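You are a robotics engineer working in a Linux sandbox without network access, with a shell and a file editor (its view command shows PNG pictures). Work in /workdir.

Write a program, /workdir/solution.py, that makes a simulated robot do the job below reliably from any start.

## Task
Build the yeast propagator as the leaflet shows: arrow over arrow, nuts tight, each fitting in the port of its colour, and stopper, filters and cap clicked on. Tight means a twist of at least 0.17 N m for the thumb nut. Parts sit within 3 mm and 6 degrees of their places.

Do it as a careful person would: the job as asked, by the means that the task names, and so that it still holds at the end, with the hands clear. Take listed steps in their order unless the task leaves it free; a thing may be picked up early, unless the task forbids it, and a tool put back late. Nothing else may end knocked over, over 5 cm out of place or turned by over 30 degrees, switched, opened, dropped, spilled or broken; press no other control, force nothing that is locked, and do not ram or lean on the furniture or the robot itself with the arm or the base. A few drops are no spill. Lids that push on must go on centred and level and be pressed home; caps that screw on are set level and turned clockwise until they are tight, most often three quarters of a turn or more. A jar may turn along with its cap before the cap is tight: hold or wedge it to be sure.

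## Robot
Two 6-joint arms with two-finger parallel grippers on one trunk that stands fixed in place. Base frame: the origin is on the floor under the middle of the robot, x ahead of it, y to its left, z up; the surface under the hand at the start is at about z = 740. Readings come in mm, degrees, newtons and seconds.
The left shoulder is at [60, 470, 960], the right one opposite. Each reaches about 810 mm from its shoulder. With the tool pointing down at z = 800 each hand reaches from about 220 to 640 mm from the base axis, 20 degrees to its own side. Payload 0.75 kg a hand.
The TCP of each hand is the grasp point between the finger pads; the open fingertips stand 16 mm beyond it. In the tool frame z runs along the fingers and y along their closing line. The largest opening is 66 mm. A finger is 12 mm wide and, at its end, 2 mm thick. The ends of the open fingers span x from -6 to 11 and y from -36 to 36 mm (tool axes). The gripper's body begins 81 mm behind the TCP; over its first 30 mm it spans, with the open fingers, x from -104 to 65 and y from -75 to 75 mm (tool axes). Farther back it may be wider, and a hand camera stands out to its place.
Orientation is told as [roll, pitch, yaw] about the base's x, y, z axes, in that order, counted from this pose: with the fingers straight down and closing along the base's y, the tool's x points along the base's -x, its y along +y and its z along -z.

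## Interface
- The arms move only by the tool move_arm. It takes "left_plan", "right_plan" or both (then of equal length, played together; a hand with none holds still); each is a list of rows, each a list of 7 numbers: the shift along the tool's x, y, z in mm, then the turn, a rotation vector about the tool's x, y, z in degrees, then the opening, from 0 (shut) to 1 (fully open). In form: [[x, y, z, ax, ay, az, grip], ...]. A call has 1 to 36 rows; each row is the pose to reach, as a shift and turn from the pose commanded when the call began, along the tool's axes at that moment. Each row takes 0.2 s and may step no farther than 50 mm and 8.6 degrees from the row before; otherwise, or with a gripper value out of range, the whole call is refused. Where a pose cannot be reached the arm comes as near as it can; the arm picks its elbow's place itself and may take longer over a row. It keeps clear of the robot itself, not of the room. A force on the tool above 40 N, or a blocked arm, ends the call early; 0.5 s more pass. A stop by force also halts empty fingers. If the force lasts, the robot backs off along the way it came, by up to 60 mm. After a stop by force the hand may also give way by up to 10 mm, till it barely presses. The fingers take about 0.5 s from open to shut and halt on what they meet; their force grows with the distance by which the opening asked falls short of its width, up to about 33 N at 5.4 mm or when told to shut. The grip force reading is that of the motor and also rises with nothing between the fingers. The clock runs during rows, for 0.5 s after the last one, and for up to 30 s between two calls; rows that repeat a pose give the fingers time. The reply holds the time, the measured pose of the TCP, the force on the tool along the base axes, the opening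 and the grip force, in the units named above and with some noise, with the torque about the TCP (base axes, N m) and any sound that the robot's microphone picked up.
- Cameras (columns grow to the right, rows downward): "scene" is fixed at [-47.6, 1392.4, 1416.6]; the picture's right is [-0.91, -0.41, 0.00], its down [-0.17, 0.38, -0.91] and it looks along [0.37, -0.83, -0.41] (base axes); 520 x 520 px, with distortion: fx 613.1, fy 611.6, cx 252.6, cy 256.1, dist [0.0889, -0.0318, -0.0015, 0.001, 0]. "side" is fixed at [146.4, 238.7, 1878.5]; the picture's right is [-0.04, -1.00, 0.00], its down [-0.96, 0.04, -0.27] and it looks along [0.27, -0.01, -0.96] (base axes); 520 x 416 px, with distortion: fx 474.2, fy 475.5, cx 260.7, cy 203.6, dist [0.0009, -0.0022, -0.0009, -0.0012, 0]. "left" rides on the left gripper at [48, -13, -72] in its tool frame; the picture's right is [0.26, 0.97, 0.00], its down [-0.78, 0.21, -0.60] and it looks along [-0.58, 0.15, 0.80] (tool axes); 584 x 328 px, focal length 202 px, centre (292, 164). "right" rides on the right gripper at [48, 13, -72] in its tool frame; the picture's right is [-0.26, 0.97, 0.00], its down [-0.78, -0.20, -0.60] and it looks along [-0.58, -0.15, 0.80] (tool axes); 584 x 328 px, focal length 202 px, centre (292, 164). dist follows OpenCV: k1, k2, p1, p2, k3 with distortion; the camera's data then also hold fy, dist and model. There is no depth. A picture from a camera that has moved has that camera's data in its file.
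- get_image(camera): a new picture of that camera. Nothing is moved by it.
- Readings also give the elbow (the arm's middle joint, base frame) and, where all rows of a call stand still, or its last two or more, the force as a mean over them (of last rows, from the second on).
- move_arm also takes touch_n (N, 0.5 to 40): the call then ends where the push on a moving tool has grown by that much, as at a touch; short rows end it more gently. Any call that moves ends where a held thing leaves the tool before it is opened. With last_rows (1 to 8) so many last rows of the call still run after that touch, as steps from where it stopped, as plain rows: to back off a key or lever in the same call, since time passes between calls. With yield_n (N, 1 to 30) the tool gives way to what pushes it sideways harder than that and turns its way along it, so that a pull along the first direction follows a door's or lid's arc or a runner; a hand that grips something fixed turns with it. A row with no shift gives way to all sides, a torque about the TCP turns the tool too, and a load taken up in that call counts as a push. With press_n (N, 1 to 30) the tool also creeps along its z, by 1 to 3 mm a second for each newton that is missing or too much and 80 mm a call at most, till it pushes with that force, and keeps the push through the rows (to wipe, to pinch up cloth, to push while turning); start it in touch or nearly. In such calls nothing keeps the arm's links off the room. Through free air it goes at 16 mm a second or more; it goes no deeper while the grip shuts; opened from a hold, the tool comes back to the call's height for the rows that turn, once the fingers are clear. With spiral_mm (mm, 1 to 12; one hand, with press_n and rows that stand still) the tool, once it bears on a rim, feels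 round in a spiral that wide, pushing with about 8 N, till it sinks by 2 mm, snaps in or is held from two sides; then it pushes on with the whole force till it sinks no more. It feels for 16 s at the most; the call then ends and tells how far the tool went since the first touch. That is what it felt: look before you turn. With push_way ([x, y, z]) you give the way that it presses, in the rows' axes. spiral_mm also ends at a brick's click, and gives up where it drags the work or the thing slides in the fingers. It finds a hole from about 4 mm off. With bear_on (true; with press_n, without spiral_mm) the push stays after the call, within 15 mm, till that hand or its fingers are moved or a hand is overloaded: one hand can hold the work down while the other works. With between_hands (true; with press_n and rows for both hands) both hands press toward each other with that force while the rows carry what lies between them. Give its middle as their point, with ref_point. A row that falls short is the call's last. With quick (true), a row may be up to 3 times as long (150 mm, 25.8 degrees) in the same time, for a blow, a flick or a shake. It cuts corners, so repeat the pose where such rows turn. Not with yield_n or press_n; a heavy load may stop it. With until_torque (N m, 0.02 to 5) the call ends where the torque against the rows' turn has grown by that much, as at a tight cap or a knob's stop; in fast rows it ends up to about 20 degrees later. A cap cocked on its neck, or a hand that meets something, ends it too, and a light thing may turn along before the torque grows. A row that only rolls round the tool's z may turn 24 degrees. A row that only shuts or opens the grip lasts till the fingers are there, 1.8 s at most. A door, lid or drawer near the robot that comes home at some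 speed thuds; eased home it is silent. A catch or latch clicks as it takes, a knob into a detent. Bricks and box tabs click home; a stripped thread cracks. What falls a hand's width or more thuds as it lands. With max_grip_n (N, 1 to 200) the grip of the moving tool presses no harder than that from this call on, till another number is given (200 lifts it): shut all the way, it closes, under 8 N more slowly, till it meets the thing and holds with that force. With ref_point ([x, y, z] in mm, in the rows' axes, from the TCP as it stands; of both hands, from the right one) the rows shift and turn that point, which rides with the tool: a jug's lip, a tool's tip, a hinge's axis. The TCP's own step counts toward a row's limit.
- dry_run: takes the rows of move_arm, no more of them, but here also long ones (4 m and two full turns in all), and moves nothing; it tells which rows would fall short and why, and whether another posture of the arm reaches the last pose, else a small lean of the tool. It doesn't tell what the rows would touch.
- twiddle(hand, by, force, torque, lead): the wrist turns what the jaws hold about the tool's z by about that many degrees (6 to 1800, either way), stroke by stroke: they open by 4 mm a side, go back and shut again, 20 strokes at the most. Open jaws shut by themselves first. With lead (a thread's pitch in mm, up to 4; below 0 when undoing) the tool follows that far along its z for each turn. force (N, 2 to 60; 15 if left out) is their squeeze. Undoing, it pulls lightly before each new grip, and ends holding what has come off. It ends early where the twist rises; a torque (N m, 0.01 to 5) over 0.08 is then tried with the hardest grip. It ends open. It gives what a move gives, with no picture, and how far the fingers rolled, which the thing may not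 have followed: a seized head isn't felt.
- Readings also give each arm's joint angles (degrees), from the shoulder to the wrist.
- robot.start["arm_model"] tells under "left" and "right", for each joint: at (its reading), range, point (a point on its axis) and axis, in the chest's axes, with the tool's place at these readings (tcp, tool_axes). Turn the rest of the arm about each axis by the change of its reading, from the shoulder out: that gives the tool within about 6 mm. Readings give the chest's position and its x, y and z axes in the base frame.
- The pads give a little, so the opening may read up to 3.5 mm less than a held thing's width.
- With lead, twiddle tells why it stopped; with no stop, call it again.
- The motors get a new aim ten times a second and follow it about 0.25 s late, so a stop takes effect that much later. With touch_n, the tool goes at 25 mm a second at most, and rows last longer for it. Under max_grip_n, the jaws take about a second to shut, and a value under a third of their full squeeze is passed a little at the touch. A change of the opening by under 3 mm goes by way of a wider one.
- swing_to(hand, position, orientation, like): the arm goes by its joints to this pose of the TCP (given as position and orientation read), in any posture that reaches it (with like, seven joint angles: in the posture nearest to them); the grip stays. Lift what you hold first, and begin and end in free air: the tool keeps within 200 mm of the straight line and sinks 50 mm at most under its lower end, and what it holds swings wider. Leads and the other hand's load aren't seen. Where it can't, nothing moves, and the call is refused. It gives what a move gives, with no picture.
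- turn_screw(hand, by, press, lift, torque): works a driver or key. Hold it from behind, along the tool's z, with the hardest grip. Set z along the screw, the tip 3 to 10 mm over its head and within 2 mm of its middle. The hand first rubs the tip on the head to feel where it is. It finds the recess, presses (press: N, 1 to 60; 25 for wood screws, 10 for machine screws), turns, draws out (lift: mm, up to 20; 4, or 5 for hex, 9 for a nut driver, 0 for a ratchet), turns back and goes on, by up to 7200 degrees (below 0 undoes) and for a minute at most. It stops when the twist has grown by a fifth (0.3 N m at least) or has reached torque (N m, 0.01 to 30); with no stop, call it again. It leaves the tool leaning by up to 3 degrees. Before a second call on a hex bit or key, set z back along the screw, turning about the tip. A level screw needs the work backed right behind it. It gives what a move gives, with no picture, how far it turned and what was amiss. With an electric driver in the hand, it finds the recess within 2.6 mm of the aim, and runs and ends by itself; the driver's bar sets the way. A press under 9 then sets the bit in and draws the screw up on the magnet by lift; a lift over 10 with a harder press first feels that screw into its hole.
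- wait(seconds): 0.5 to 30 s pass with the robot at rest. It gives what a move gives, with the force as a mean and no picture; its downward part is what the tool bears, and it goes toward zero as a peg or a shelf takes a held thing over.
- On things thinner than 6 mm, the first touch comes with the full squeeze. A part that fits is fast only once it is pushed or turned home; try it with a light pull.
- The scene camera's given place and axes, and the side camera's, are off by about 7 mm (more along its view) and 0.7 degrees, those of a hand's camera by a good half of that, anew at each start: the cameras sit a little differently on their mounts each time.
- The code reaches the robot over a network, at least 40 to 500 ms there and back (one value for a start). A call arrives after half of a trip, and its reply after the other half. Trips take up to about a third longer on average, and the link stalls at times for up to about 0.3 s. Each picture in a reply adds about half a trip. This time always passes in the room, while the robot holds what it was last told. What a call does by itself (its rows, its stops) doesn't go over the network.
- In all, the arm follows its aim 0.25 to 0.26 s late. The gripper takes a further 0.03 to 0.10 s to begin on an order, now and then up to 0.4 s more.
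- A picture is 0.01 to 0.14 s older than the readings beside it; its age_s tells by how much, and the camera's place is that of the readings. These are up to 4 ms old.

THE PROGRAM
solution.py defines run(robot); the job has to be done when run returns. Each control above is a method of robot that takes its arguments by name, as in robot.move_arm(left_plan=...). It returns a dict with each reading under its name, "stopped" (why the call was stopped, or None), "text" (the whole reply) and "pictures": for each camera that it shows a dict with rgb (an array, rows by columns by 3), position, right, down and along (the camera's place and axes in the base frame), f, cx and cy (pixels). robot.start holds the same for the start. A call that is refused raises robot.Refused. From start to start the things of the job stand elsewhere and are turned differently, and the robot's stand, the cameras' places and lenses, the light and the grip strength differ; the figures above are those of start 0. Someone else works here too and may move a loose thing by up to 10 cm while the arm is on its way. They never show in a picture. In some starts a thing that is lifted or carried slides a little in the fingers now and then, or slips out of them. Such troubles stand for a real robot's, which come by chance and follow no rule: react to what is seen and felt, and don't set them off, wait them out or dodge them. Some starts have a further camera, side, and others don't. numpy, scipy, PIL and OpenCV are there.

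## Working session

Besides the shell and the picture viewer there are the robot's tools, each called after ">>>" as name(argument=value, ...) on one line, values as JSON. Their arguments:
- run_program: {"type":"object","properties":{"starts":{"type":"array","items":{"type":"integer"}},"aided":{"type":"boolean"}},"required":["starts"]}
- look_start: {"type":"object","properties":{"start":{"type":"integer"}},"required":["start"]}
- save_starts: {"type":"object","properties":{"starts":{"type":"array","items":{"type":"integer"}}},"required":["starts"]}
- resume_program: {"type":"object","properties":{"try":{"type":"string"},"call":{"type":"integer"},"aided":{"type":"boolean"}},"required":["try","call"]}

Start 0 reads:
t: 0.0
left_position: [286.2, 209.0, 1124.6]
left_orientation: [0.7, 0.5, 0.0]
left_wrist_force: [0.1, 0.6, 0.3]
left_wrist_torque: [-0.01, 0.0, -0.01]
left_grip_width: 65.8
left_grasp_force: 0.1
left_joint angles: [49.1, -0.9, 0.0, 78.7, 0.0, 103.0, 49.0]
left_elbow: [97.0, 425.2, 1261.5]
right_position: [335.7, -108.2, 1001.7]
right_orientation: [-0.8, 0.4, 0.3]
right_wrist_force: [-0.8, 0.4, -0.6]
right_wrist_torque: [0.03, -0.03, -0.02]
right_grip_width: 65.9
right_grasp_force: 0.0
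right_joint angles: [52.7, 20.0, 0.0, 73.8, -0.1, 87.1, 52.4]
right_elbow: [155.4, -344.5, 1220.8]
chest position: [-0.1, -0.1, 959.9]
chest axes: [[1.0, 0.0, 0.0], [0.0, 1.0, 0.0], [0.0, 0.0, 1.0]]
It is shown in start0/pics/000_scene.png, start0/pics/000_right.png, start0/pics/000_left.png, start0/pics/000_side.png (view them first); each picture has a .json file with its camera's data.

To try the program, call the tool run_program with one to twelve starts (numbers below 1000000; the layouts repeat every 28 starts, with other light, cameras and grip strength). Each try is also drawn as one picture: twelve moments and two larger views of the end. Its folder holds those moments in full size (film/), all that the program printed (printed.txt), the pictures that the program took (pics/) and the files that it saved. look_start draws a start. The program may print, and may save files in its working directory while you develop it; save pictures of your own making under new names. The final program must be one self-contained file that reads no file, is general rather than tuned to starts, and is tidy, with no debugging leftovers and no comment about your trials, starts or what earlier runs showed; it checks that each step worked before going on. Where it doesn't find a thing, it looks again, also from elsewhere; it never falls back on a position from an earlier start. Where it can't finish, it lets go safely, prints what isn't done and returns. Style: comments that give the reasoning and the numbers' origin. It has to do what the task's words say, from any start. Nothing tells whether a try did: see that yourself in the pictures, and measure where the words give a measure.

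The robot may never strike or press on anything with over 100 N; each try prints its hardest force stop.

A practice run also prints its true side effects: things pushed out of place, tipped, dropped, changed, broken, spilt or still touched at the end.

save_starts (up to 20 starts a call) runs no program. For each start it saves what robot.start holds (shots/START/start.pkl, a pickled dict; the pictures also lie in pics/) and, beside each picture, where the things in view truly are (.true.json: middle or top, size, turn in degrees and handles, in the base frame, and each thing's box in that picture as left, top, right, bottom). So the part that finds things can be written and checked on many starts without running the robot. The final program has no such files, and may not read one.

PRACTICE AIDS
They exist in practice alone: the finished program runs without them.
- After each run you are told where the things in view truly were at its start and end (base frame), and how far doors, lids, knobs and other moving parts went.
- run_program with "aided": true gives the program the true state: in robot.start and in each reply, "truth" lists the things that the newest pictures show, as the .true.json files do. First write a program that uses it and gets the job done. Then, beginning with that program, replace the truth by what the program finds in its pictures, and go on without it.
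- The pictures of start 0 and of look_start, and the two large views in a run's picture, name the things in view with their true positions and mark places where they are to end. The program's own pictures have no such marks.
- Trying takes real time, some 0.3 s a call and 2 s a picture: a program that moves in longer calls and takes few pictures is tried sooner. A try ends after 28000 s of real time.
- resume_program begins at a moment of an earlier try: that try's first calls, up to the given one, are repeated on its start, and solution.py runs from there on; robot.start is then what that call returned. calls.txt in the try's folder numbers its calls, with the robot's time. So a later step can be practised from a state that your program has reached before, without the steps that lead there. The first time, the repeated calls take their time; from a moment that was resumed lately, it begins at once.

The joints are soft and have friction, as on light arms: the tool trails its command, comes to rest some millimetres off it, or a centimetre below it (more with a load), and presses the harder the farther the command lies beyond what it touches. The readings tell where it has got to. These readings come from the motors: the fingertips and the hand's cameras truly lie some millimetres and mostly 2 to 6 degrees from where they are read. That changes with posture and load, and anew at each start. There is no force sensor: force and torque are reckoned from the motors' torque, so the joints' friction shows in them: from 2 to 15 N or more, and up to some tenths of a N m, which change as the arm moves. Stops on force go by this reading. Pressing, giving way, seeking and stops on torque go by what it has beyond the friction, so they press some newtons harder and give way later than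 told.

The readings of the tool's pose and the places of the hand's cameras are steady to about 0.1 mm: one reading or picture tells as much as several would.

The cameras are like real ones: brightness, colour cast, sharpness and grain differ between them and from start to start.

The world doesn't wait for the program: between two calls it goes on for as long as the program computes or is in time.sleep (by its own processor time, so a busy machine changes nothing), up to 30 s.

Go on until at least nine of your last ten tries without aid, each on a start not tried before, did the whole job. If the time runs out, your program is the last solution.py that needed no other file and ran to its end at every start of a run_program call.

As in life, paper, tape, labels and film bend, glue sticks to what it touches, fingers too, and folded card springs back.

```bash
cd /workdir; ls -laR . | head -50; for f in start0/pics/*.json; do echo $f; cat $f; echo; done; nproc; free -g
```

```text
.:
total 16
drwxr-xr-x  4 agent agent 4096 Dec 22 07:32 .
drwxr-xr-x 22 root  root  4096 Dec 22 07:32 ..
drwxr-xr-x  2 agent agent 4096 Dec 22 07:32 pics
drwxr-xr-x  3 agent agent 4096 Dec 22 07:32 start0

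./pics:
total 8
drwxr-xr-x 2 agent agent 4096 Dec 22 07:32 .
drwxr-xr-x 4 agent agent 4096 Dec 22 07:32 ..

./start0:
total 12
drwxr-xr-x 3 agent agent 4096 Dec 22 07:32 .
drwxr-xr-x 4 agent agent 4096 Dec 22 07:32 ..
drwxr-xr-x 2 agent agent 4096 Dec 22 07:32 pics

./start0/pics:
total 1252
drwxr-xr-x 2 agent agent   4096 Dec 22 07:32 .
drwxr-xr-x 3 agent agent   4096 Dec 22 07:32 ..
-rw-r--r-- 1 agent agent    195 Jan  1  1970 000_left.json
-rw-r--r-- 1 agent agent 298140 Jan  1  1970 000_left.png
-rw-r--r-- 1 agent agent    198 Jan  1  1970 000_right.json
-rw-r--r-- 1 agent agent 257474 Jan  1  1970 000_right.png
-rw-r--r-- 1 agent agent    276 Jan  1  1970 000_scene.json
-rw-r--r-- 1 agent agent 371689 Jan  1  1970 000_scene.png
-rw-r--r-- 1 agent agent    276 Jan  1  1970 000_side.json
-rw-r--r-- 1 agent agent 326495 Jan  1  1970 000_side.png
start0/pics/000_left.json
{"position": [239.2, 195.6, 1196.2], "right": [-0.2539, 0.9671, 0.0137], "down": [0.7809, 0.1967, 0.593], "along": [0.5708, 0.1613, -0.8051], "f": 201.5, "cx": 292.0, "cy": 164.0, "age_s": 0.037}
start0/pics/000_right.json
{"position": [288.6, -95.4, 1074.6], "right": [0.2515, 0.9678, -0.0151], "down": [0.7805, -0.1935, 0.5945], "along": [0.5724, -0.1614, -0.8039], "f": 201.5, "cx": 292.0, "cy": 164.0, "age_s": 0.033}
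start0/pics/000_scene.json
{"position": [-47.6, 1392.4, 1416.6], "right": [-0.9142, -0.4052, 0.0], "down": [-0.1676, 0.3781, -0.9105], "along": [0.3689, -0.8324, -0.4135], "f": 613.1, "cx": 252.6, "cy": 256.1, "fy": 611.6, "dist": [0.0889, -0.0318, -0.0015, 0.001, 0], "model": "radial", "age_s": 0.067}
start0/pics/000_side.json
{"position": [146.4, 238.7, 1878.5], "right": [-0.0387, -0.9993, 0.0], "down": [-0.9635, 0.0373, -0.2652], "along": [0.265, -0.0103, -0.9642], "f": 474.2, "cx": 260.7, "cy": 203.6, "fy": 475.5, "dist": [0.0009, -0.0022, -0.0009, -0.0012, 0], "model": "radial", "age_s": 0.068}
2
               total        used        free      shared  buff/cache   available
Mem:               3           0           3           0           0           3
Swap:              0           0           0
```

View /workdir/start0/pics/000_scene.png

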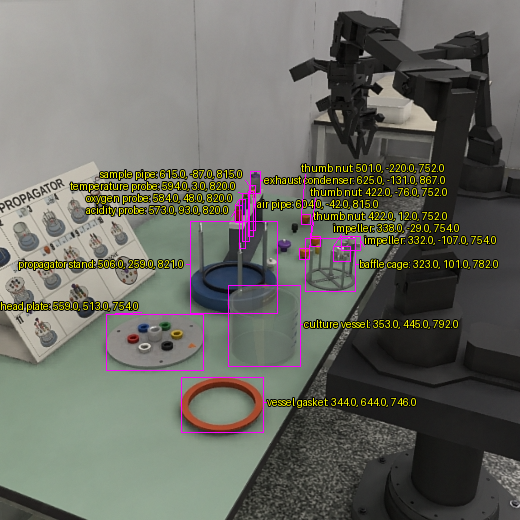

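View /workdir/start0/pics/000_right.png

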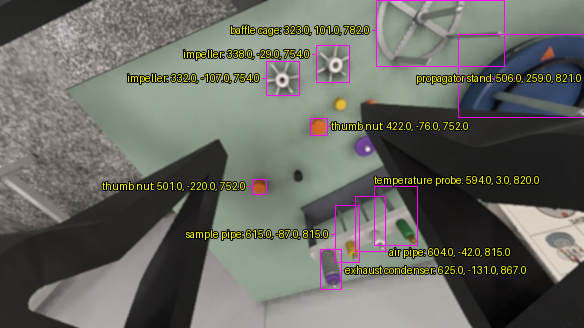

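View /workdir/start0/pics/000_left.png

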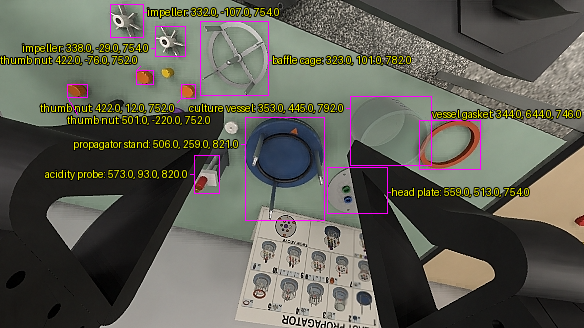

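View /workdir/start0/pics/000_side.png

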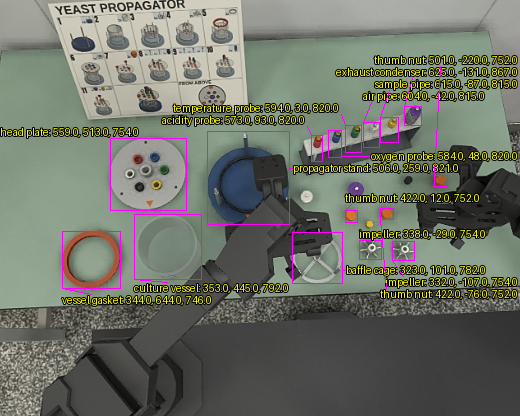

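>>> save_starts(starts=[0,1,2,3,4,5,6,7,8,9,10,11,12,13])

```text
shots/0: start.pkl, pics/000_scene.true.json, pics/000_right.true.json, pics/000_left.true.json, pics/000_side.true.json
shots/1: start.pkl, pics/000_scene.true.json, pics/000_right.true.json, pics/000_left.true.json, pics/000_side.true.json
shots/2: start.pkl, pics/000_scene.true.json, pics/000_right.true.json, pics/000_left.true.json, pics/000_side.true.json
shots/3: start.pkl, pics/000_scene.true.json, pics/000_right.true.json, pics/000_left.true.json, pics/000_side.true.json
shots/4: start.pkl, pics/000_scene.true.json, pics/000_right.true.json, pics/000_left.true.json, pics/000_side.true.json
shots/5: start.pkl, pics/000_scene.true.json, pics/000_right.true.json, pics/000_left.true.json, pics/000_side.true.json
shots/6: start.pkl, pics/000_scene.true.json, pics/000_right.true.json, pics/000_left.true.json, pics/000_side.true.json
shots/7: start.pkl, pics/000_scene.true.json, pics/000_right.true.json, pics/000_left.true.json, pics/000_side.true.json
shots/8: start.pkl, pics/000_scene.true.json, pics/000_right.true.json, pics/000_left.true.json, pics/000_side.true.json
shots/9: start.pkl, pics/000_scene.true.json, pics/000_right.true.json, pics/000_left.true.json, pics/000_side.true.json
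shots/10: start.pkl, pics/000_scene.true.json, pics/000_right.true.json, pics/000_left.true.json, pics/000_side.true.json
shots/11: start.pkl, pics/000_scene.true.json, pics/000_right.true.json, pics/000_left.true.json, pics/000_side.true.json
shots/12: start.pkl, pics/000_scene.true.json, pics/000_right.true.json, pics/000_left.true.json, pics/000_side.true.json
shots/13: start.pkl, pics/000_scene.true.json, pics/000_right.true.json, pics/000_left.true.json, pics/000_side.true.json
```

>>> look_start(start=1)

```text
t: 0.0
left_position: [293.6, 197.9, 1103.2]
left_orientation: [0.6, 0.5, -0.1]
left_wrist_force: [-0.6, 0.0, 0.2]
left_wrist_torque: [-0.01, 0.02, 0.0]
left_grip_width: 65.8
left_grasp_force: 0.0
left_joint angles: [49.4, 0.9, 0.0, 80.6, 0.0, 99.2, 49.3]
left_elbow: [101.1, 419.6, 1257.9]
right_position: [348.3, -50.9, 1000.8]
right_orientation: [-0.8, 0.5, 0.2]
right_wrist_force: [-0.6, -0.9, 0.0]
right_wrist_torque: [0.0, 0.02, -0.01]
right_grip_width: 66.0
right_grasp_force: 0.1
right_joint angles: [55.5, 32.9, 0.0, 53.2, 0.0, 95.0, 55.2]
right_elbow: [178.7, -295.7, 1180.7]
chest position: [0.0, -0.0, 959.9]
chest axes: [[1.0, 0.0, 0.0], [0.0, 1.0, 0.0], [0.0, 0.0, 1.0]]
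pictures: runs/002_start1/pics/000_scene.png, runs/002_start1/pics/000_right.png, runs/002_start1/pics/000_left.png, runs/002_start1/pics/000_side.png
```

```bash
cd /workdir; ls -R shots/0 runs; cat shots/0/pics/000_side.true.json; echo; cat shots/0/pics/000_scene.true.json; python3 -c "
import pickle,pprint
d=pickle.load(open('shots/0/start.pkl','rb'))
for k,v in d.items():
    if k=='pictures':
        for c,p in v.items(): print(c,{a:(b if a!='rgb' else b.shape) for a,b in p.items()})
    else: print(k); pprint.pprint(v,width=200)
"; python3 --version; pip list 2>/dev/null
```

```text
runs:
002_start1

runs/002_start1:
pics

runs/002_start1/pics:
000_left.json
000_left.png
000_right.json
000_right.png
000_scene.json
000_scene.png
000_side.json
000_side.png

shots/0:
pics
start.pkl

shots/0/pics:
000_left.json
000_left.png
000_left.true.json
000_right.json
000_right.png
000_right.true.json
000_scene.json
000_scene.png
000_scene.true.json
000_side.json
000_side.png
000_side.true.json
{"time_s": 0.0, "things": [{"name": "propagator stand", "centre": [506.0, 259.0, 821.0], "size": [200.0, 200.0, 161.0], "yaw": -90.0, "tilt": 0, "foot_top_z": [740.0, 901.0], "box": [207, 131, 289, 224]}, {"name": "culture vessel", "centre": [353.0, 445.0, 792.0], "size": [138.0, 138.0, 105.0], "yaw": -90.0, "tilt": 0, "foot_top_z": [740.0, 845.0], "box": [134, 214, 201, 279]}, {"name": "baffle cage", "centre": [323.0, 101.0, 782.0], "size": [120.0, 120.0, 85.0], "yaw": -88.0, "tilt": 0, "foot_top_z": [740.0, 825.0], "box": [292, 232, 342, 283]}, {"name": "impeller", "centre": [338.0, -29.0, 754.0], "size": [50.0, 44.0, 28.0], "yaw": -86.0, "tilt": 0, "foot_top_z": [740.0, 768.0], "box": [359, 240, 381, 259]}, {"name": "impeller", "centre": [332.0, -107.0, 754.0], "size": [50.0, 44.0, 28.0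], "yaw": -102.0, "tilt": 0, "foot_top_z": [740.0, 768.0], "box": [392, 241, 414, 260]}, {"name": "vessel gasket", "centre": [344.0, 644.0, 746.0], "size": [138.0, 138.0, 12.0], "yaw": -73.0, "tilt": 0, "foot_top_z": [740.0, 752.0], "box": [62, 231, 120, 288]}, {"name": "head plate", "centre": [559.0, 513.0, 754.0], "size": [192.0, 192.0, 28.0], "yaw": -85.0, "tilt": 0, "foot_top_z": [740.0, 768.0], "box": [110, 138, 186, 210]}, {"name": "acidity probe", "centre": [573.0, 93.0, 820.0], "size": [18.0, 18.0, 135.0], "yaw": -77.0, "tilt": 0, "foot_top_z": [753.0, 888.0], "box": [311, 135, 322, 161]}, {"name": "oxygen probe", "centre": [584.0, 48.0, 820.0], "size": [18.0, 18.0, 135.0], "yaw": -77.0, "tilt": 0, "foot_top_z": [753.0, 888.0], "box": [328, 130, 341, 157]}, {"name": "temperature probe", "centre": [594.0, 3.0, 820.0], "size": [18.0, 18.0, 135.0], "yaw": -77.0, "tilt": 0, "foot_top_z": [753.0, 888.0], "box": [345, 125, 361, 152]}, {"name": "air pipe", "centre": [604.0, -42.0, 815.0], "size": [18.0, 18.0, 131.0], "yaw": -77.0, "tilt": 0, "foot_top_z": [750.0, 881.0], "box": [363, 122, 379, 147]}, {"name": "sample pipe", "centre": [615.0, -87.0, 815.0], "size": [18.0, 18.0, 131.0], "yaw": -77.0, "tilt": 0, "foot_top_z": [750.0, 881.0], "box": [380, 117, 398, 142]}, {"name": "exhaust condenser", "centre": [625.0, -131.0, 867.0], "size": [26.0, 26.0, 83.0], "yaw": -77.0, "tilt": 0, "foot_top_z": [826.0, 909.0], "box": [404, 106, 421, 125]}, {"name": "thumb nut", "centre": [422.0, 12.0, 752.0], "size": [25.0, 25.0, 24.0], "yaw": 7.0, "tilt": 0, "foot_top_z": [740.0, 764.0], "box": [345, 210, 357, 222]}, {"name": "thumb nut", "centre": [422.0, -76.0, 752.0], "size": [25.0, 25.0, 24.0], "yaw": -9.0, "tilt": 0, "foot_top_z": [740.0, 764.0], "box": [380, 208, 393, 219]}, {"name":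 "thumb nut", "centre": [501.0, -220.0, 752.0], "size": [25.0, 25.0, 24.0], "yaw": 8.0, "tilt": 0, "foot_top_z": [740.0, 764.0], "box": [434, 175, 447, 186]}]}
{"time_s": 0.0, "things": [{"name": "propagator stand", "centre": [506.0, 259.0, 821.0], "size": [200.0, 200.0, 161.0], "yaw": -90.0, "tilt": 0, "foot_top_z": [740.0, 901.0], "box": [190, 221, 277, 313]}, {"name": "culture vessel", "centre": [353.0, 445.0, 792.0], "size": [138.0, 138.0, 105.0], "yaw": -90.0, "tilt": 0, "foot_top_z": [740.0, 845.0], "box": [228, 285, 300, 366]}, {"name": "baffle cage", "centre": [323.0, 101.0, 782.0], "size": [120.0, 120.0, 85.0], "yaw": -88.0, "tilt": 0, "foot_top_z": [740.0, 825.0], "box": [305, 238, 355, 291]}, {"name": "impeller", "centre": [338.0, -29.0, 754.0], "size": [50.0, 44.0, 28.0], "yaw": -86.0, "tilt": 0, "foot_top_z": [740.0, 768.0], "box": [333, 246, 350, 261]}, {"name": "impeller", "centre": [332.0, -107.0, 754.0], "size": [50.0, 44.0, 28.0], "yaw": -102.0, "tilt": 0, "foot_top_z": [740.0, 768.0], "box": [341, 236, 360, 250]}, {"name": "vessel gasket", "centre": [344.0, 644.0, 746.0], "size": [138.0, 138.0, 12.0], "yaw": -73.0, "tilt": 0, "foot_top_z": [740.0, 752.0], "box": [181, 377, 263, 432]}, {"name": "head plate", "centre": [559.0, 513.0, 754.0], "size": [192.0, 192.0, 28.0], "yaw": -85.0, "tilt": 0, "foot_top_z": [740.0, 768.0], "box": [106, 314, 203, 370]}, {"name": "acidity probe", "centre": [573.0, 93.0, 820.0], "size": [18.0, 18.0, 135.0], "yaw": -77.0, "tilt": 0, "foot_top_z": [753.0, 888.0], "box": [235, 205, 242, 222]}, {"name": "oxygen probe", "centre": [584.0, 48.0, 820.0], "size": [18.0, 18.0, 135.0], "yaw": -77.0, "tilt": 0, "foot_top_z": [753.0, 888.0], "box": [239, 199, 245, 248]}, {"name": "temperature probe", "centre": [594.0, 3.0, 820.0], "size":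 [18.0, 18.0, 135.0], "yaw": -77.0, "tilt": 0, "foot_top_z": [753.0, 888.0], "box": [242, 193, 249, 241]}, {"name": "air pipe", "centre": [604.0, -42.0, 815.0], "size": [18.0, 18.0, 131.0], "yaw": -77.0, "tilt": 0, "foot_top_z": [750.0, 881.0], "box": [248, 191, 253, 236]}, {"name": "sample pipe", "centre": [615.0, -87.0, 815.0], "size": [18.0, 18.0, 131.0], "yaw": -77.0, "tilt": 0, "foot_top_z": [750.0, 881.0], "box": [249, 185, 255, 230]}, {"name": "exhaust condenser", "centre": [625.0, -131.0, 867.0], "size": [26.0, 26.0, 83.0], "yaw": -77.0, "tilt": 0, "foot_top_z": [826.0, 909.0], "box": [250, 171, 260, 193]}, {"name": "thumb nut", "centre": [422.0, 12.0, 752.0], "size": [25.0, 25.0, 24.0], "yaw": 7.0, "tilt": 0, "foot_top_z": [740.0, 764.0], "box": [299, 248, 309, 259]}, {"name": "thumb nut", "centre": [422.0, -76.0, 752.0], "size": [25.0, 25.0, 24.0], "yaw": -9.0, "tilt": 0, "foot_top_z": [740.0, 764.0], "box": [310, 236, 320, 246]}, {"name": "thumb nut", "centre": [501.0, -220.0, 752.0], "size": [25.0, 25.0, 24.0], "yaw": 8.0, "tilt": 0, "foot_top_z": [740.0, 764.0], "box": [301, 214, 310, 224]}]}stopped
None
text
('t: 0.0\n'
 'left_position: [286.2, 209.0, 1124.6]\n'
 'left_orientation: [0.7, 0.5, 0.0]\n'
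 'left_wrist_force: [0.1, 0.6, 0.3]\n'
 'left_wrist_torque: [-0.01, 0.0, -0.01]\n'
 'left_grip_width: 65.8\n'
 'left_grasp_force: 0.1\n'
 'left_joint angles: [49.1, -0.9, 0.0, 78.7, 0.0, 103.0, 49.0]\n'
 'left_elbow: [97.0, 425.2, 1261.5]\n'
 'right_position: [335.7, -108.2, 1001.7]\n'
 'right_orientation: [-0.8, 0.4, 0.3]\n'
 'right_wrist_force: [-0.8, 0.4, -0.6]\n'
 'right_wrist_torque: [0.03, -0.03, -0.02]\n'
 'right_grip_width: 65.9\n'
 'right_grasp_force: 0.0\n'
 'right_joint angles: [52.7, 20.0, 0.0, 73.8, -0.1, 87.1, 52.4]\n'
 'right_elbow: [155.4, -344.5, 1220.8]\n'
 'chest position: [-0.1, -0.1, 959.9]\n'
 'chest axes: [[1.0, 0.0, 0.0], [0.0, 1.0, 0.0], [0.0, 0.0, 1.0]]')
t
0.0
left_position
[286.2, 209.0, 1124.6]
left_orientation
[0.7, 0.5, 0.0]
left_wrist_force
[0.1, 0.6, 0.3]
left_wrist_torque
[-0.01, 0.0, -0.01]
left_grip_width
65.8
left_grasp_force
0.1
left_joint angles
[49.1, -0.9, 0.0, 78.7, 0.0, 103.0, 49.0]
left_elbow
[97.0, 425.2, 1261.5]
right_position
[335.7, -108.2, 1001.7]
right_orientation
[-0.8, 0.4, 0.3]
right_wrist_force
[-0.8, 0.4, -0.6]
right_wrist_torque
[0.03, -0.03, -0.02]
right_grip_width
65.9
right_grasp_force
0.0
right_joint angles
[52.7, 20.0, 0.0, 73.8, -0.1, 87.1, 52.4]
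right_elbow
[155.4, -344.5, 1220.8]
chest position
[-0.1, -0.1, 959.9]
chest axes
[[1.0, 0.0, 0.0], [0.0, 1.0, 0.0], [0.0, 0.0, 1.0]]
scene {'position': array([ -47.6, 1392.4, 1416.6]), 'right': array([-0.9142, -0.4052,  0.    ]), 'down': array([-0.1676,  0.3781, -0.9105]), 'along': array([ 0.3689, -0.8324, -0.4135]), 'f': 613.1, 'cx': 252.6, 'cy': 256.1, 'fy': 611.6, 'dist': array([ 0.0889, -0.0318, -0.0015,  0.001 ,  0.    ]), 'model': 'radial', 'age_s': 0.067, 'rgb': (520, 520, 3)}
right {'position': array([ 288.6,  -95.4, 1074.6]), 'right': array([ 0.2515,  0.9678, -0.0151]), 'down': array([ 0.7805, -0.1935,  0.5945]), 'along': array([ 0.5724, -0.1614, -0.8039]), 'f': 201.5, 'cx': 292.0, 'cy': 164.0, 'age_s': 0.033, 'rgb': (328, 584, 3)}
left {'position': array([ 239.2,  195.6, 1196.2]), 'right': array([-0.2539,  0.9671,  0.0137]), 'down': array([0.7809, 0.1967, 0.593 ]), 'along': array([ 0.5708,  0.1613, -0.8051]), 'f': 201.5, 'cx': 292.0, 'cy': 164.0, 'age_s': 0.037, 'rgb': (328, 584, 3)}
side {'position': array([ 146.4,  238.7, 1878.5]), 'right': array([-0.0387, -0.9993,  0.    ]), 'down': array([-0.9635,  0.0373, -0.2652]), 'along': array([ 0.265 , -0.0103, -0.9642]), 'f': 474.2, 'cx': 260.7, 'cy': 203.6, 'fy': 475.5, 'dist': array([ 0.0009, -0.0022, -0.0009, -0.0012,  0.    ]), 'model': 'radial', 'age_s': 0.068, 'rgb': (416, 520, 3)}
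arm_model
{'left': {'at': [49.11, -0.89, 0.0, 78.72, -0.01, 103.02, 49.01],
          'axis': [[0.0, 0.0, -1.0], [0.7559, 0.6546, 0.0], [0.0, 0.0, 0.0], [0.7559, 0.6546, 0.0], [-0.6399, 0.739, -0.2108], [0.7559, 0.6547, 0.0002], [0.0096, -0.0114, 0.9999]],
          'point': [[60.0, 470.0, -48.0], [60.0, 470.0, 0.0], [60.0, 470.0, 0.0], [95.9, 428.5, 300.9], [223.9, 280.7, 343.0], [287.9, 206.8, 364.1], [286.9, 208.0, 259.4]],
          'range': [[-175.0, 175.0], [-104.0, 70.0], [0.0, 0.0], [2.0, 178.0], [-175.0, 175.0], [-105.0, 126.0], [-175.0, 175.0]],
          'slides': [False, False, False, False, False, False, False],
          'tcp': [286.1, 209.1, 164.4],
          'tool_axes': [[-1.0, 0.0008, 0.0088], [0.0009, 0.9999, 0.0114], [-0.0088, 0.0114, -0.9999]]},
 'right': {'at': [52.75, 20.04, 0.0, 73.79, -0.14, 87.11, 52.4],
           'axis': [[0.0, 0.0, 1.0], [-0.796, 0.6053, 0.0], [0.0, 0.0, 0.0], [-0.796, 0.6053, 0.0], [0.604, 0.7942, -0.0668], [-0.7961, 0.6052, -0.0025], [-0.0079, -0.0145, -0.9999]],
           'point': [[60.0, -470.0, -48.1], [60.0, -470.0, 0.0], [60.0, -470.0, 0.0], [156.1, -343.6, 261.4], [276.9, -184.8, 248.1], [337.3, -105.4, 241.4], [336.5, -106.9, 136.7]],
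           'range': [[-175.0, 175.0], [-104.0, 70.0], [0.0, 0.0], [2.0, 178.0], [-175.0, 175.0], [-105.0, 126.0], [-175.0, 175.0]],
           'slides': [False, False, False, False, False, False, False],
           'tcp': [335.8, -108.3, 41.7],
           'tool_axes': [[-1.0, -0.0054, 0.0072], [-0.0055, 0.9999, -0.0145], [-0.0071, -0.0145, -0.9999]]}}
Python 3.13.15
```

View /workdir/runs/002_start1/pics/000_side.png

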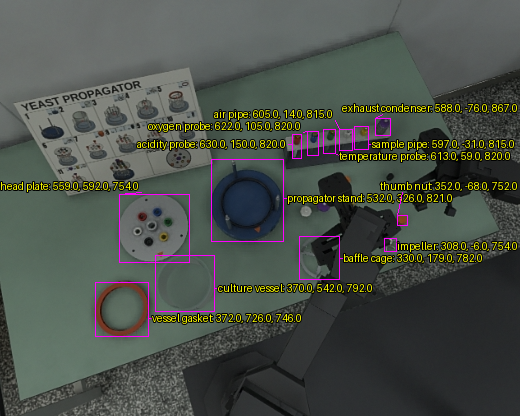

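View /workdir/runs/002_start1/pics/000_scene.png

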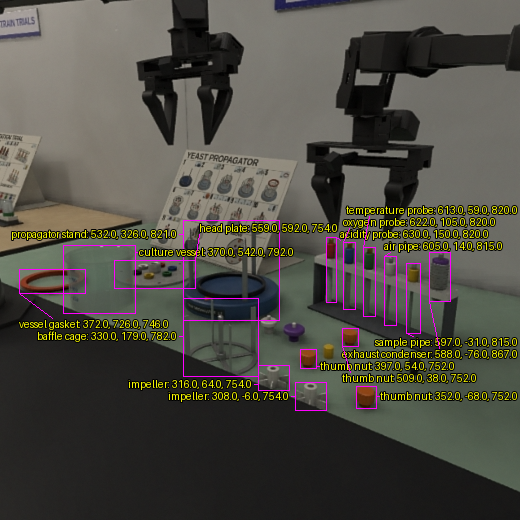

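```bash
cd /workdir; mkdir -p v; cat > tools.py <<'E'
import cv2, numpy as np, pickle, json, glob, os
def up(src,dst,box=None,s=3):
    im=cv2.imread(src) if isinstance(src,str) else src
    if box: im=im[box[1]:box[3],box[0]:box[2]]
    cv2.imwrite(dst,cv2.resize(im,None,fx=s,fy=s,interpolation=cv2.INTER_CUBIC))
def sheet(files,dst,cols=3,s=1,labels=None):
    ims=[cv2.imread(f) if isinstance(f,str) else f for f in files]
    ims=[cv2.resize(i,None,fx=s,fy=s,interpolation=cv2.INTER_CUBIC if s>1 else cv2.INTER_AREA) for i in ims]
    h=max(i.shape[0] for i in ims); w=max(i.shape[1] for i in ims)
    rows=(len(ims)+cols-1)//cols
    out=np.zeros((rows*h,cols*w,3),np.uint8)
    for k,i in enumerate(ims):
        r,c=divmod(k,cols); out[r*h:r*h+i.shape[0],c*w:c*w+i.shape[1]]=i
        lab=labels[k] if labels else (os.path.basename(files[k]) if isinstance(files[k],str) else str(k))
        cv2.putText(out,str(lab),(c*w+3,r*h+14),0,0.5,(0,255,255),1)
    cv2.imwrite(dst,out)
E
python3 -c "
from tools import *
up('shots/0/pics/000_side.png','v/a.png',(40,0,260,130),6)
sheet([f'shots/{i}/pics/000_scene.png' for i in range(12)],'v/b.png',4,0.9,labels=list(range(12)))
up('shots/0/pics/000_side.png','v/c.png',(40,90,480,310),4)
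"; which gcc g++ cc; python3 -c "import numpy,scipy,cv2,PIL;print(numpy.__version__,scipy.__version__,cv2.__version__,PIL.__version__)"; python3 -c "import matplotlib"; python3 -c "import mujoco"; python3 -c "import torch"
```

```text
2.3.5 1.16.1 4.12.0 12.3.0which: no gcc in (/usr/local/sbin:/usr/local/bin:/usr/sbin:/usr/bin:/sbin:/bin)
which: no g++ in (/usr/local/sbin:/usr/local/bin:/usr/sbin:/usr/bin:/sbin:/bin)
which: no cc in (/usr/local/sbin:/usr/local/bin:/usr/sbin:/usr/bin:/sbin:/bin)
Traceback (most recent call last):
  File "<string>", line 1, in <module>
    import matplotlib
ModuleNotFoundError: No module named 'matplotlib'
Traceback (most recent call last):
  File "<string>", line 1, in <module>
    import torch
ModuleNotFoundError: No module named 'torch'
```

View /workdir/v/a.png

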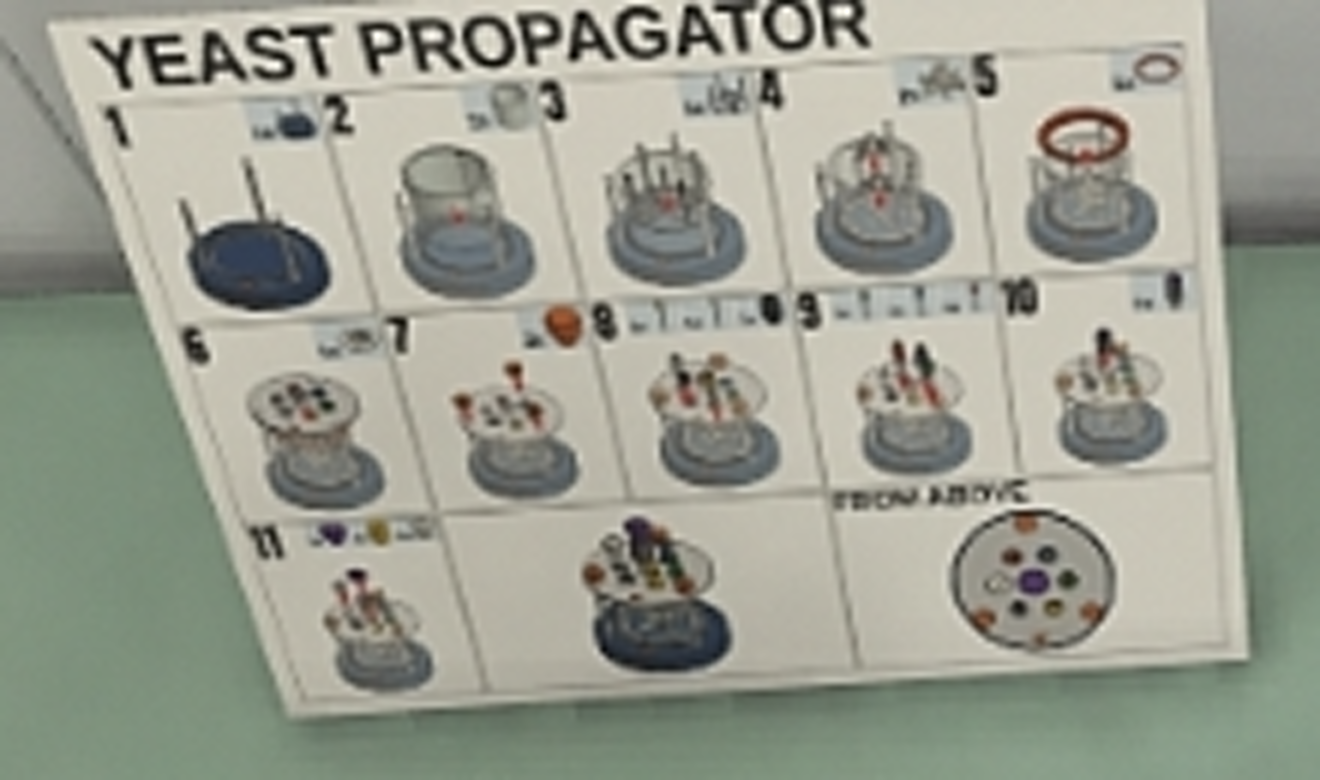

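View /workdir/v/b.png

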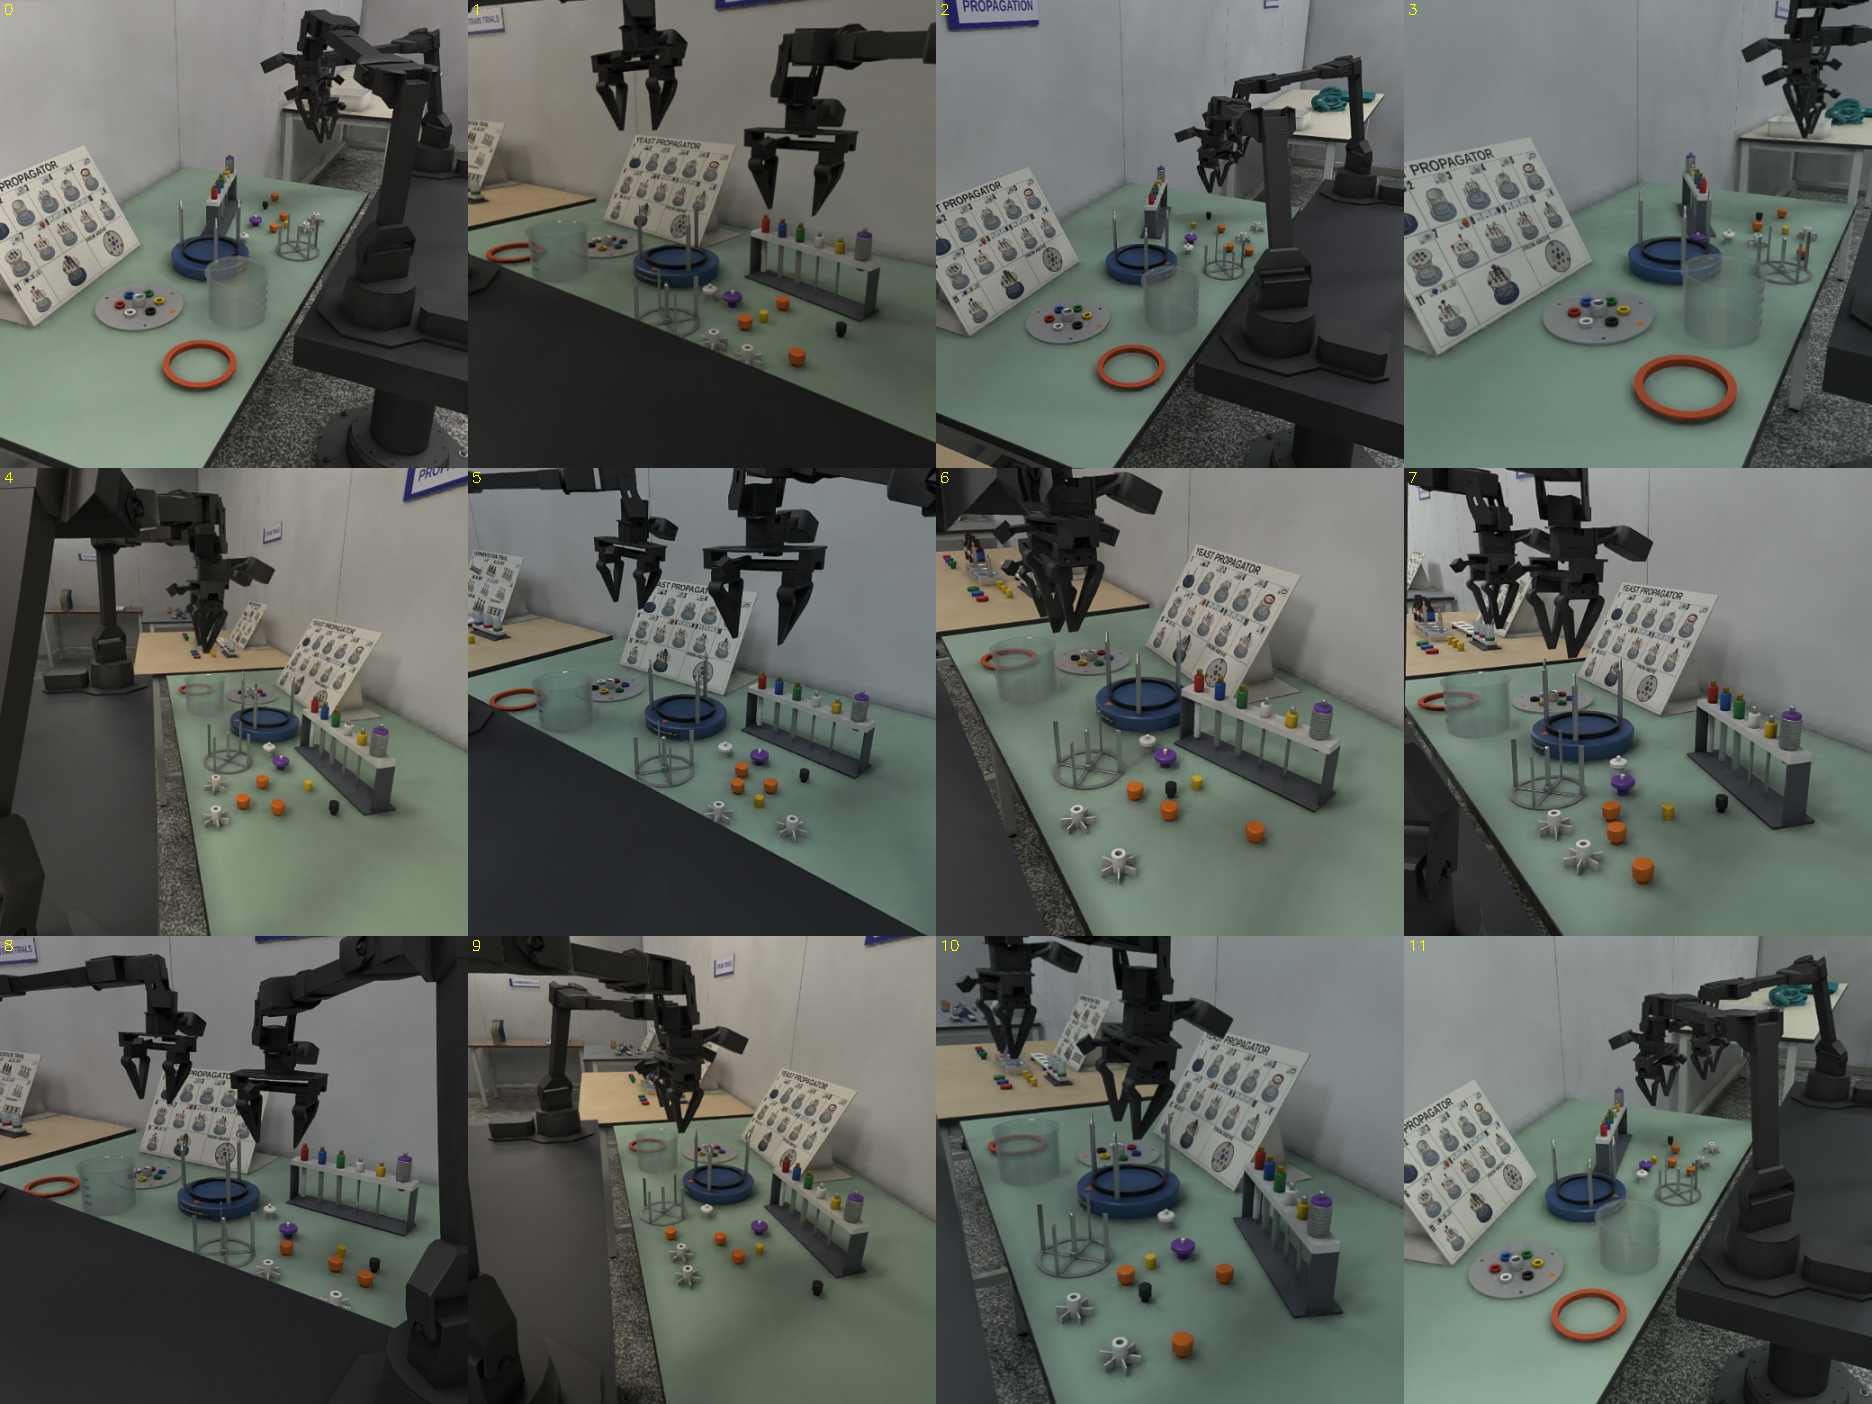

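View /workdir/v/c.png

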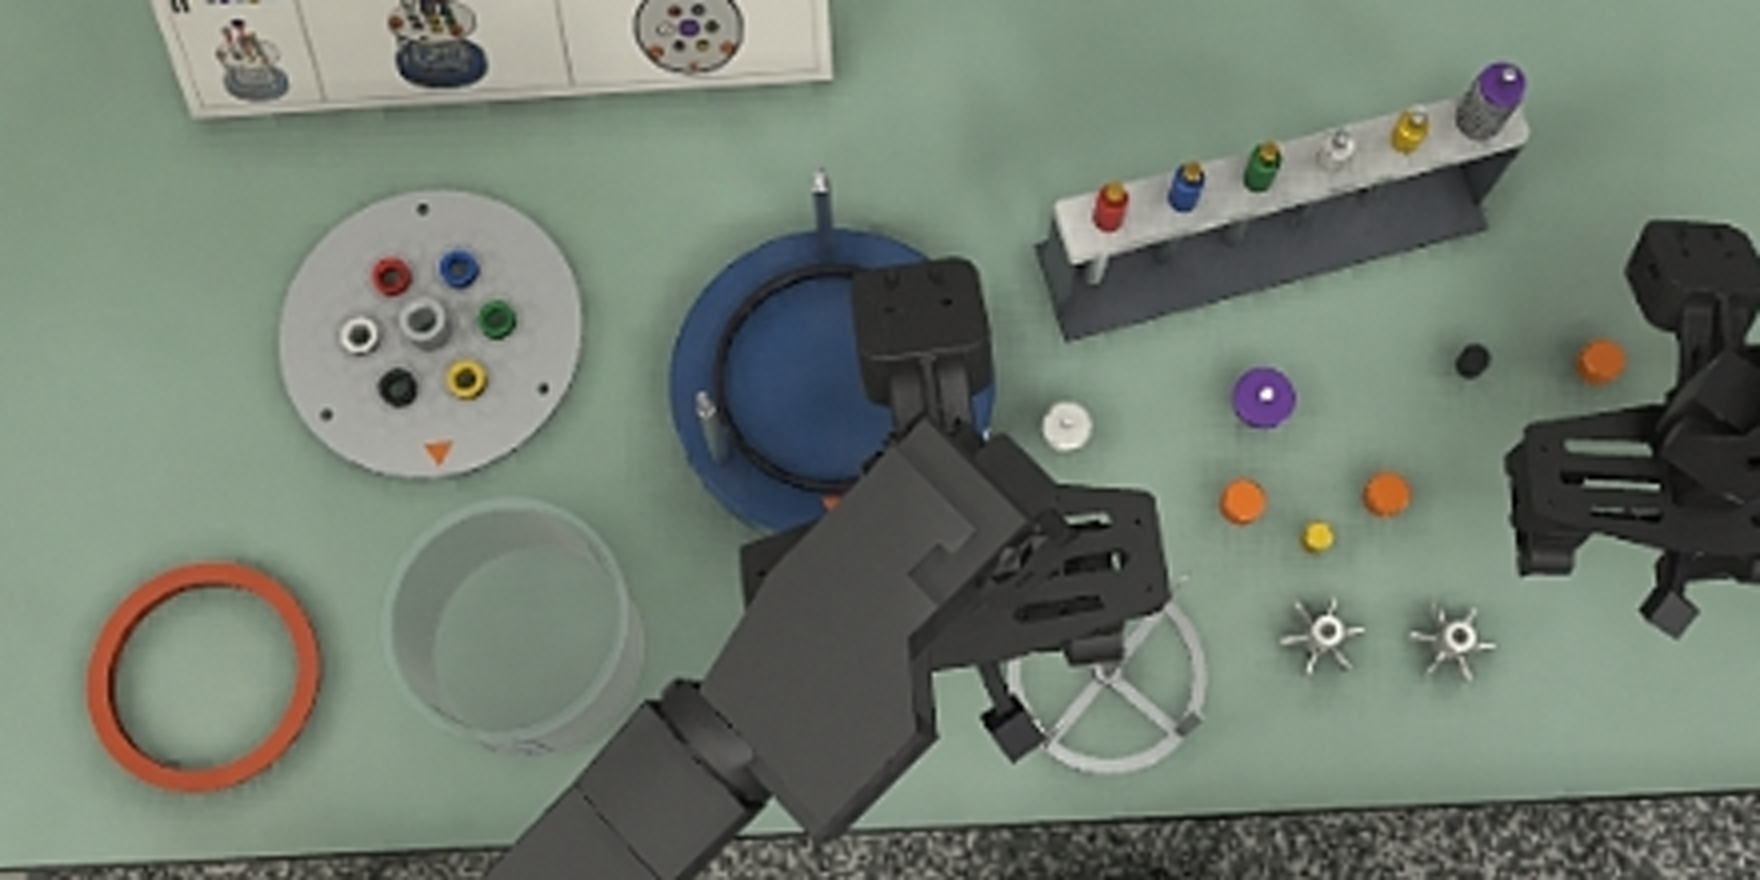

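>>> save_starts(starts=[14,15,16,17,18,19,20,21,22,23,24,25,26,27])

```text
shots/14: start.pkl, pics/000_scene.true.json, pics/000_right.true.json, pics/000_left.true.json, pics/000_side.true.json
shots/15: start.pkl, pics/000_scene.true.json, pics/000_right.true.json, pics/000_left.true.json, pics/000_side.true.json
shots/16: start.pkl, pics/000_scene.true.json, pics/000_right.true.json, pics/000_left.true.json, pics/000_side.true.json
shots/17: start.pkl, pics/000_scene.true.json, pics/000_right.true.json, pics/000_left.true.json, pics/000_side.true.json
shots/18: start.pkl, pics/000_scene.true.json, pics/000_right.true.json, pics/000_left.true.json, pics/000_side.true.json
shots/19: start.pkl, pics/000_scene.true.json, pics/000_right.true.json, pics/000_left.true.json, pics/000_side.true.json
shots/20: start.pkl, pics/000_scene.true.json, pics/000_right.true.json, pics/000_left.true.json, pics/000_side.true.json
shots/21: start.pkl, pics/000_scene.true.json, pics/000_right.true.json, pics/000_left.true.json, pics/000_side.true.json
shots/22: start.pkl, pics/000_scene.true.json, pics/000_right.true.json, pics/000_left.true.json, pics/000_side.true.json
shots/23: start.pkl, pics/000_scene.true.json, pics/000_right.true.json, pics/000_left.true.json, pics/000_side.true.json
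shots/24: start.pkl, pics/000_scene.true.json, pics/000_right.true.json, pics/000_left.true.json, pics/000_side.true.json
shots/25: start.pkl, pics/000_scene.true.json, pics/000_right.true.json, pics/000_left.true.json, pics/000_side.true.json
shots/26: start.pkl, pics/000_scene.true.json, pics/000_right.true.json, pics/000_left.true.json, pics/000_side.true.json
shots/27: start.pkl, pics/000_scene.true.json, pics/000_right.true.json, pics/000_left.true.json, pics/000_side.true.json
```

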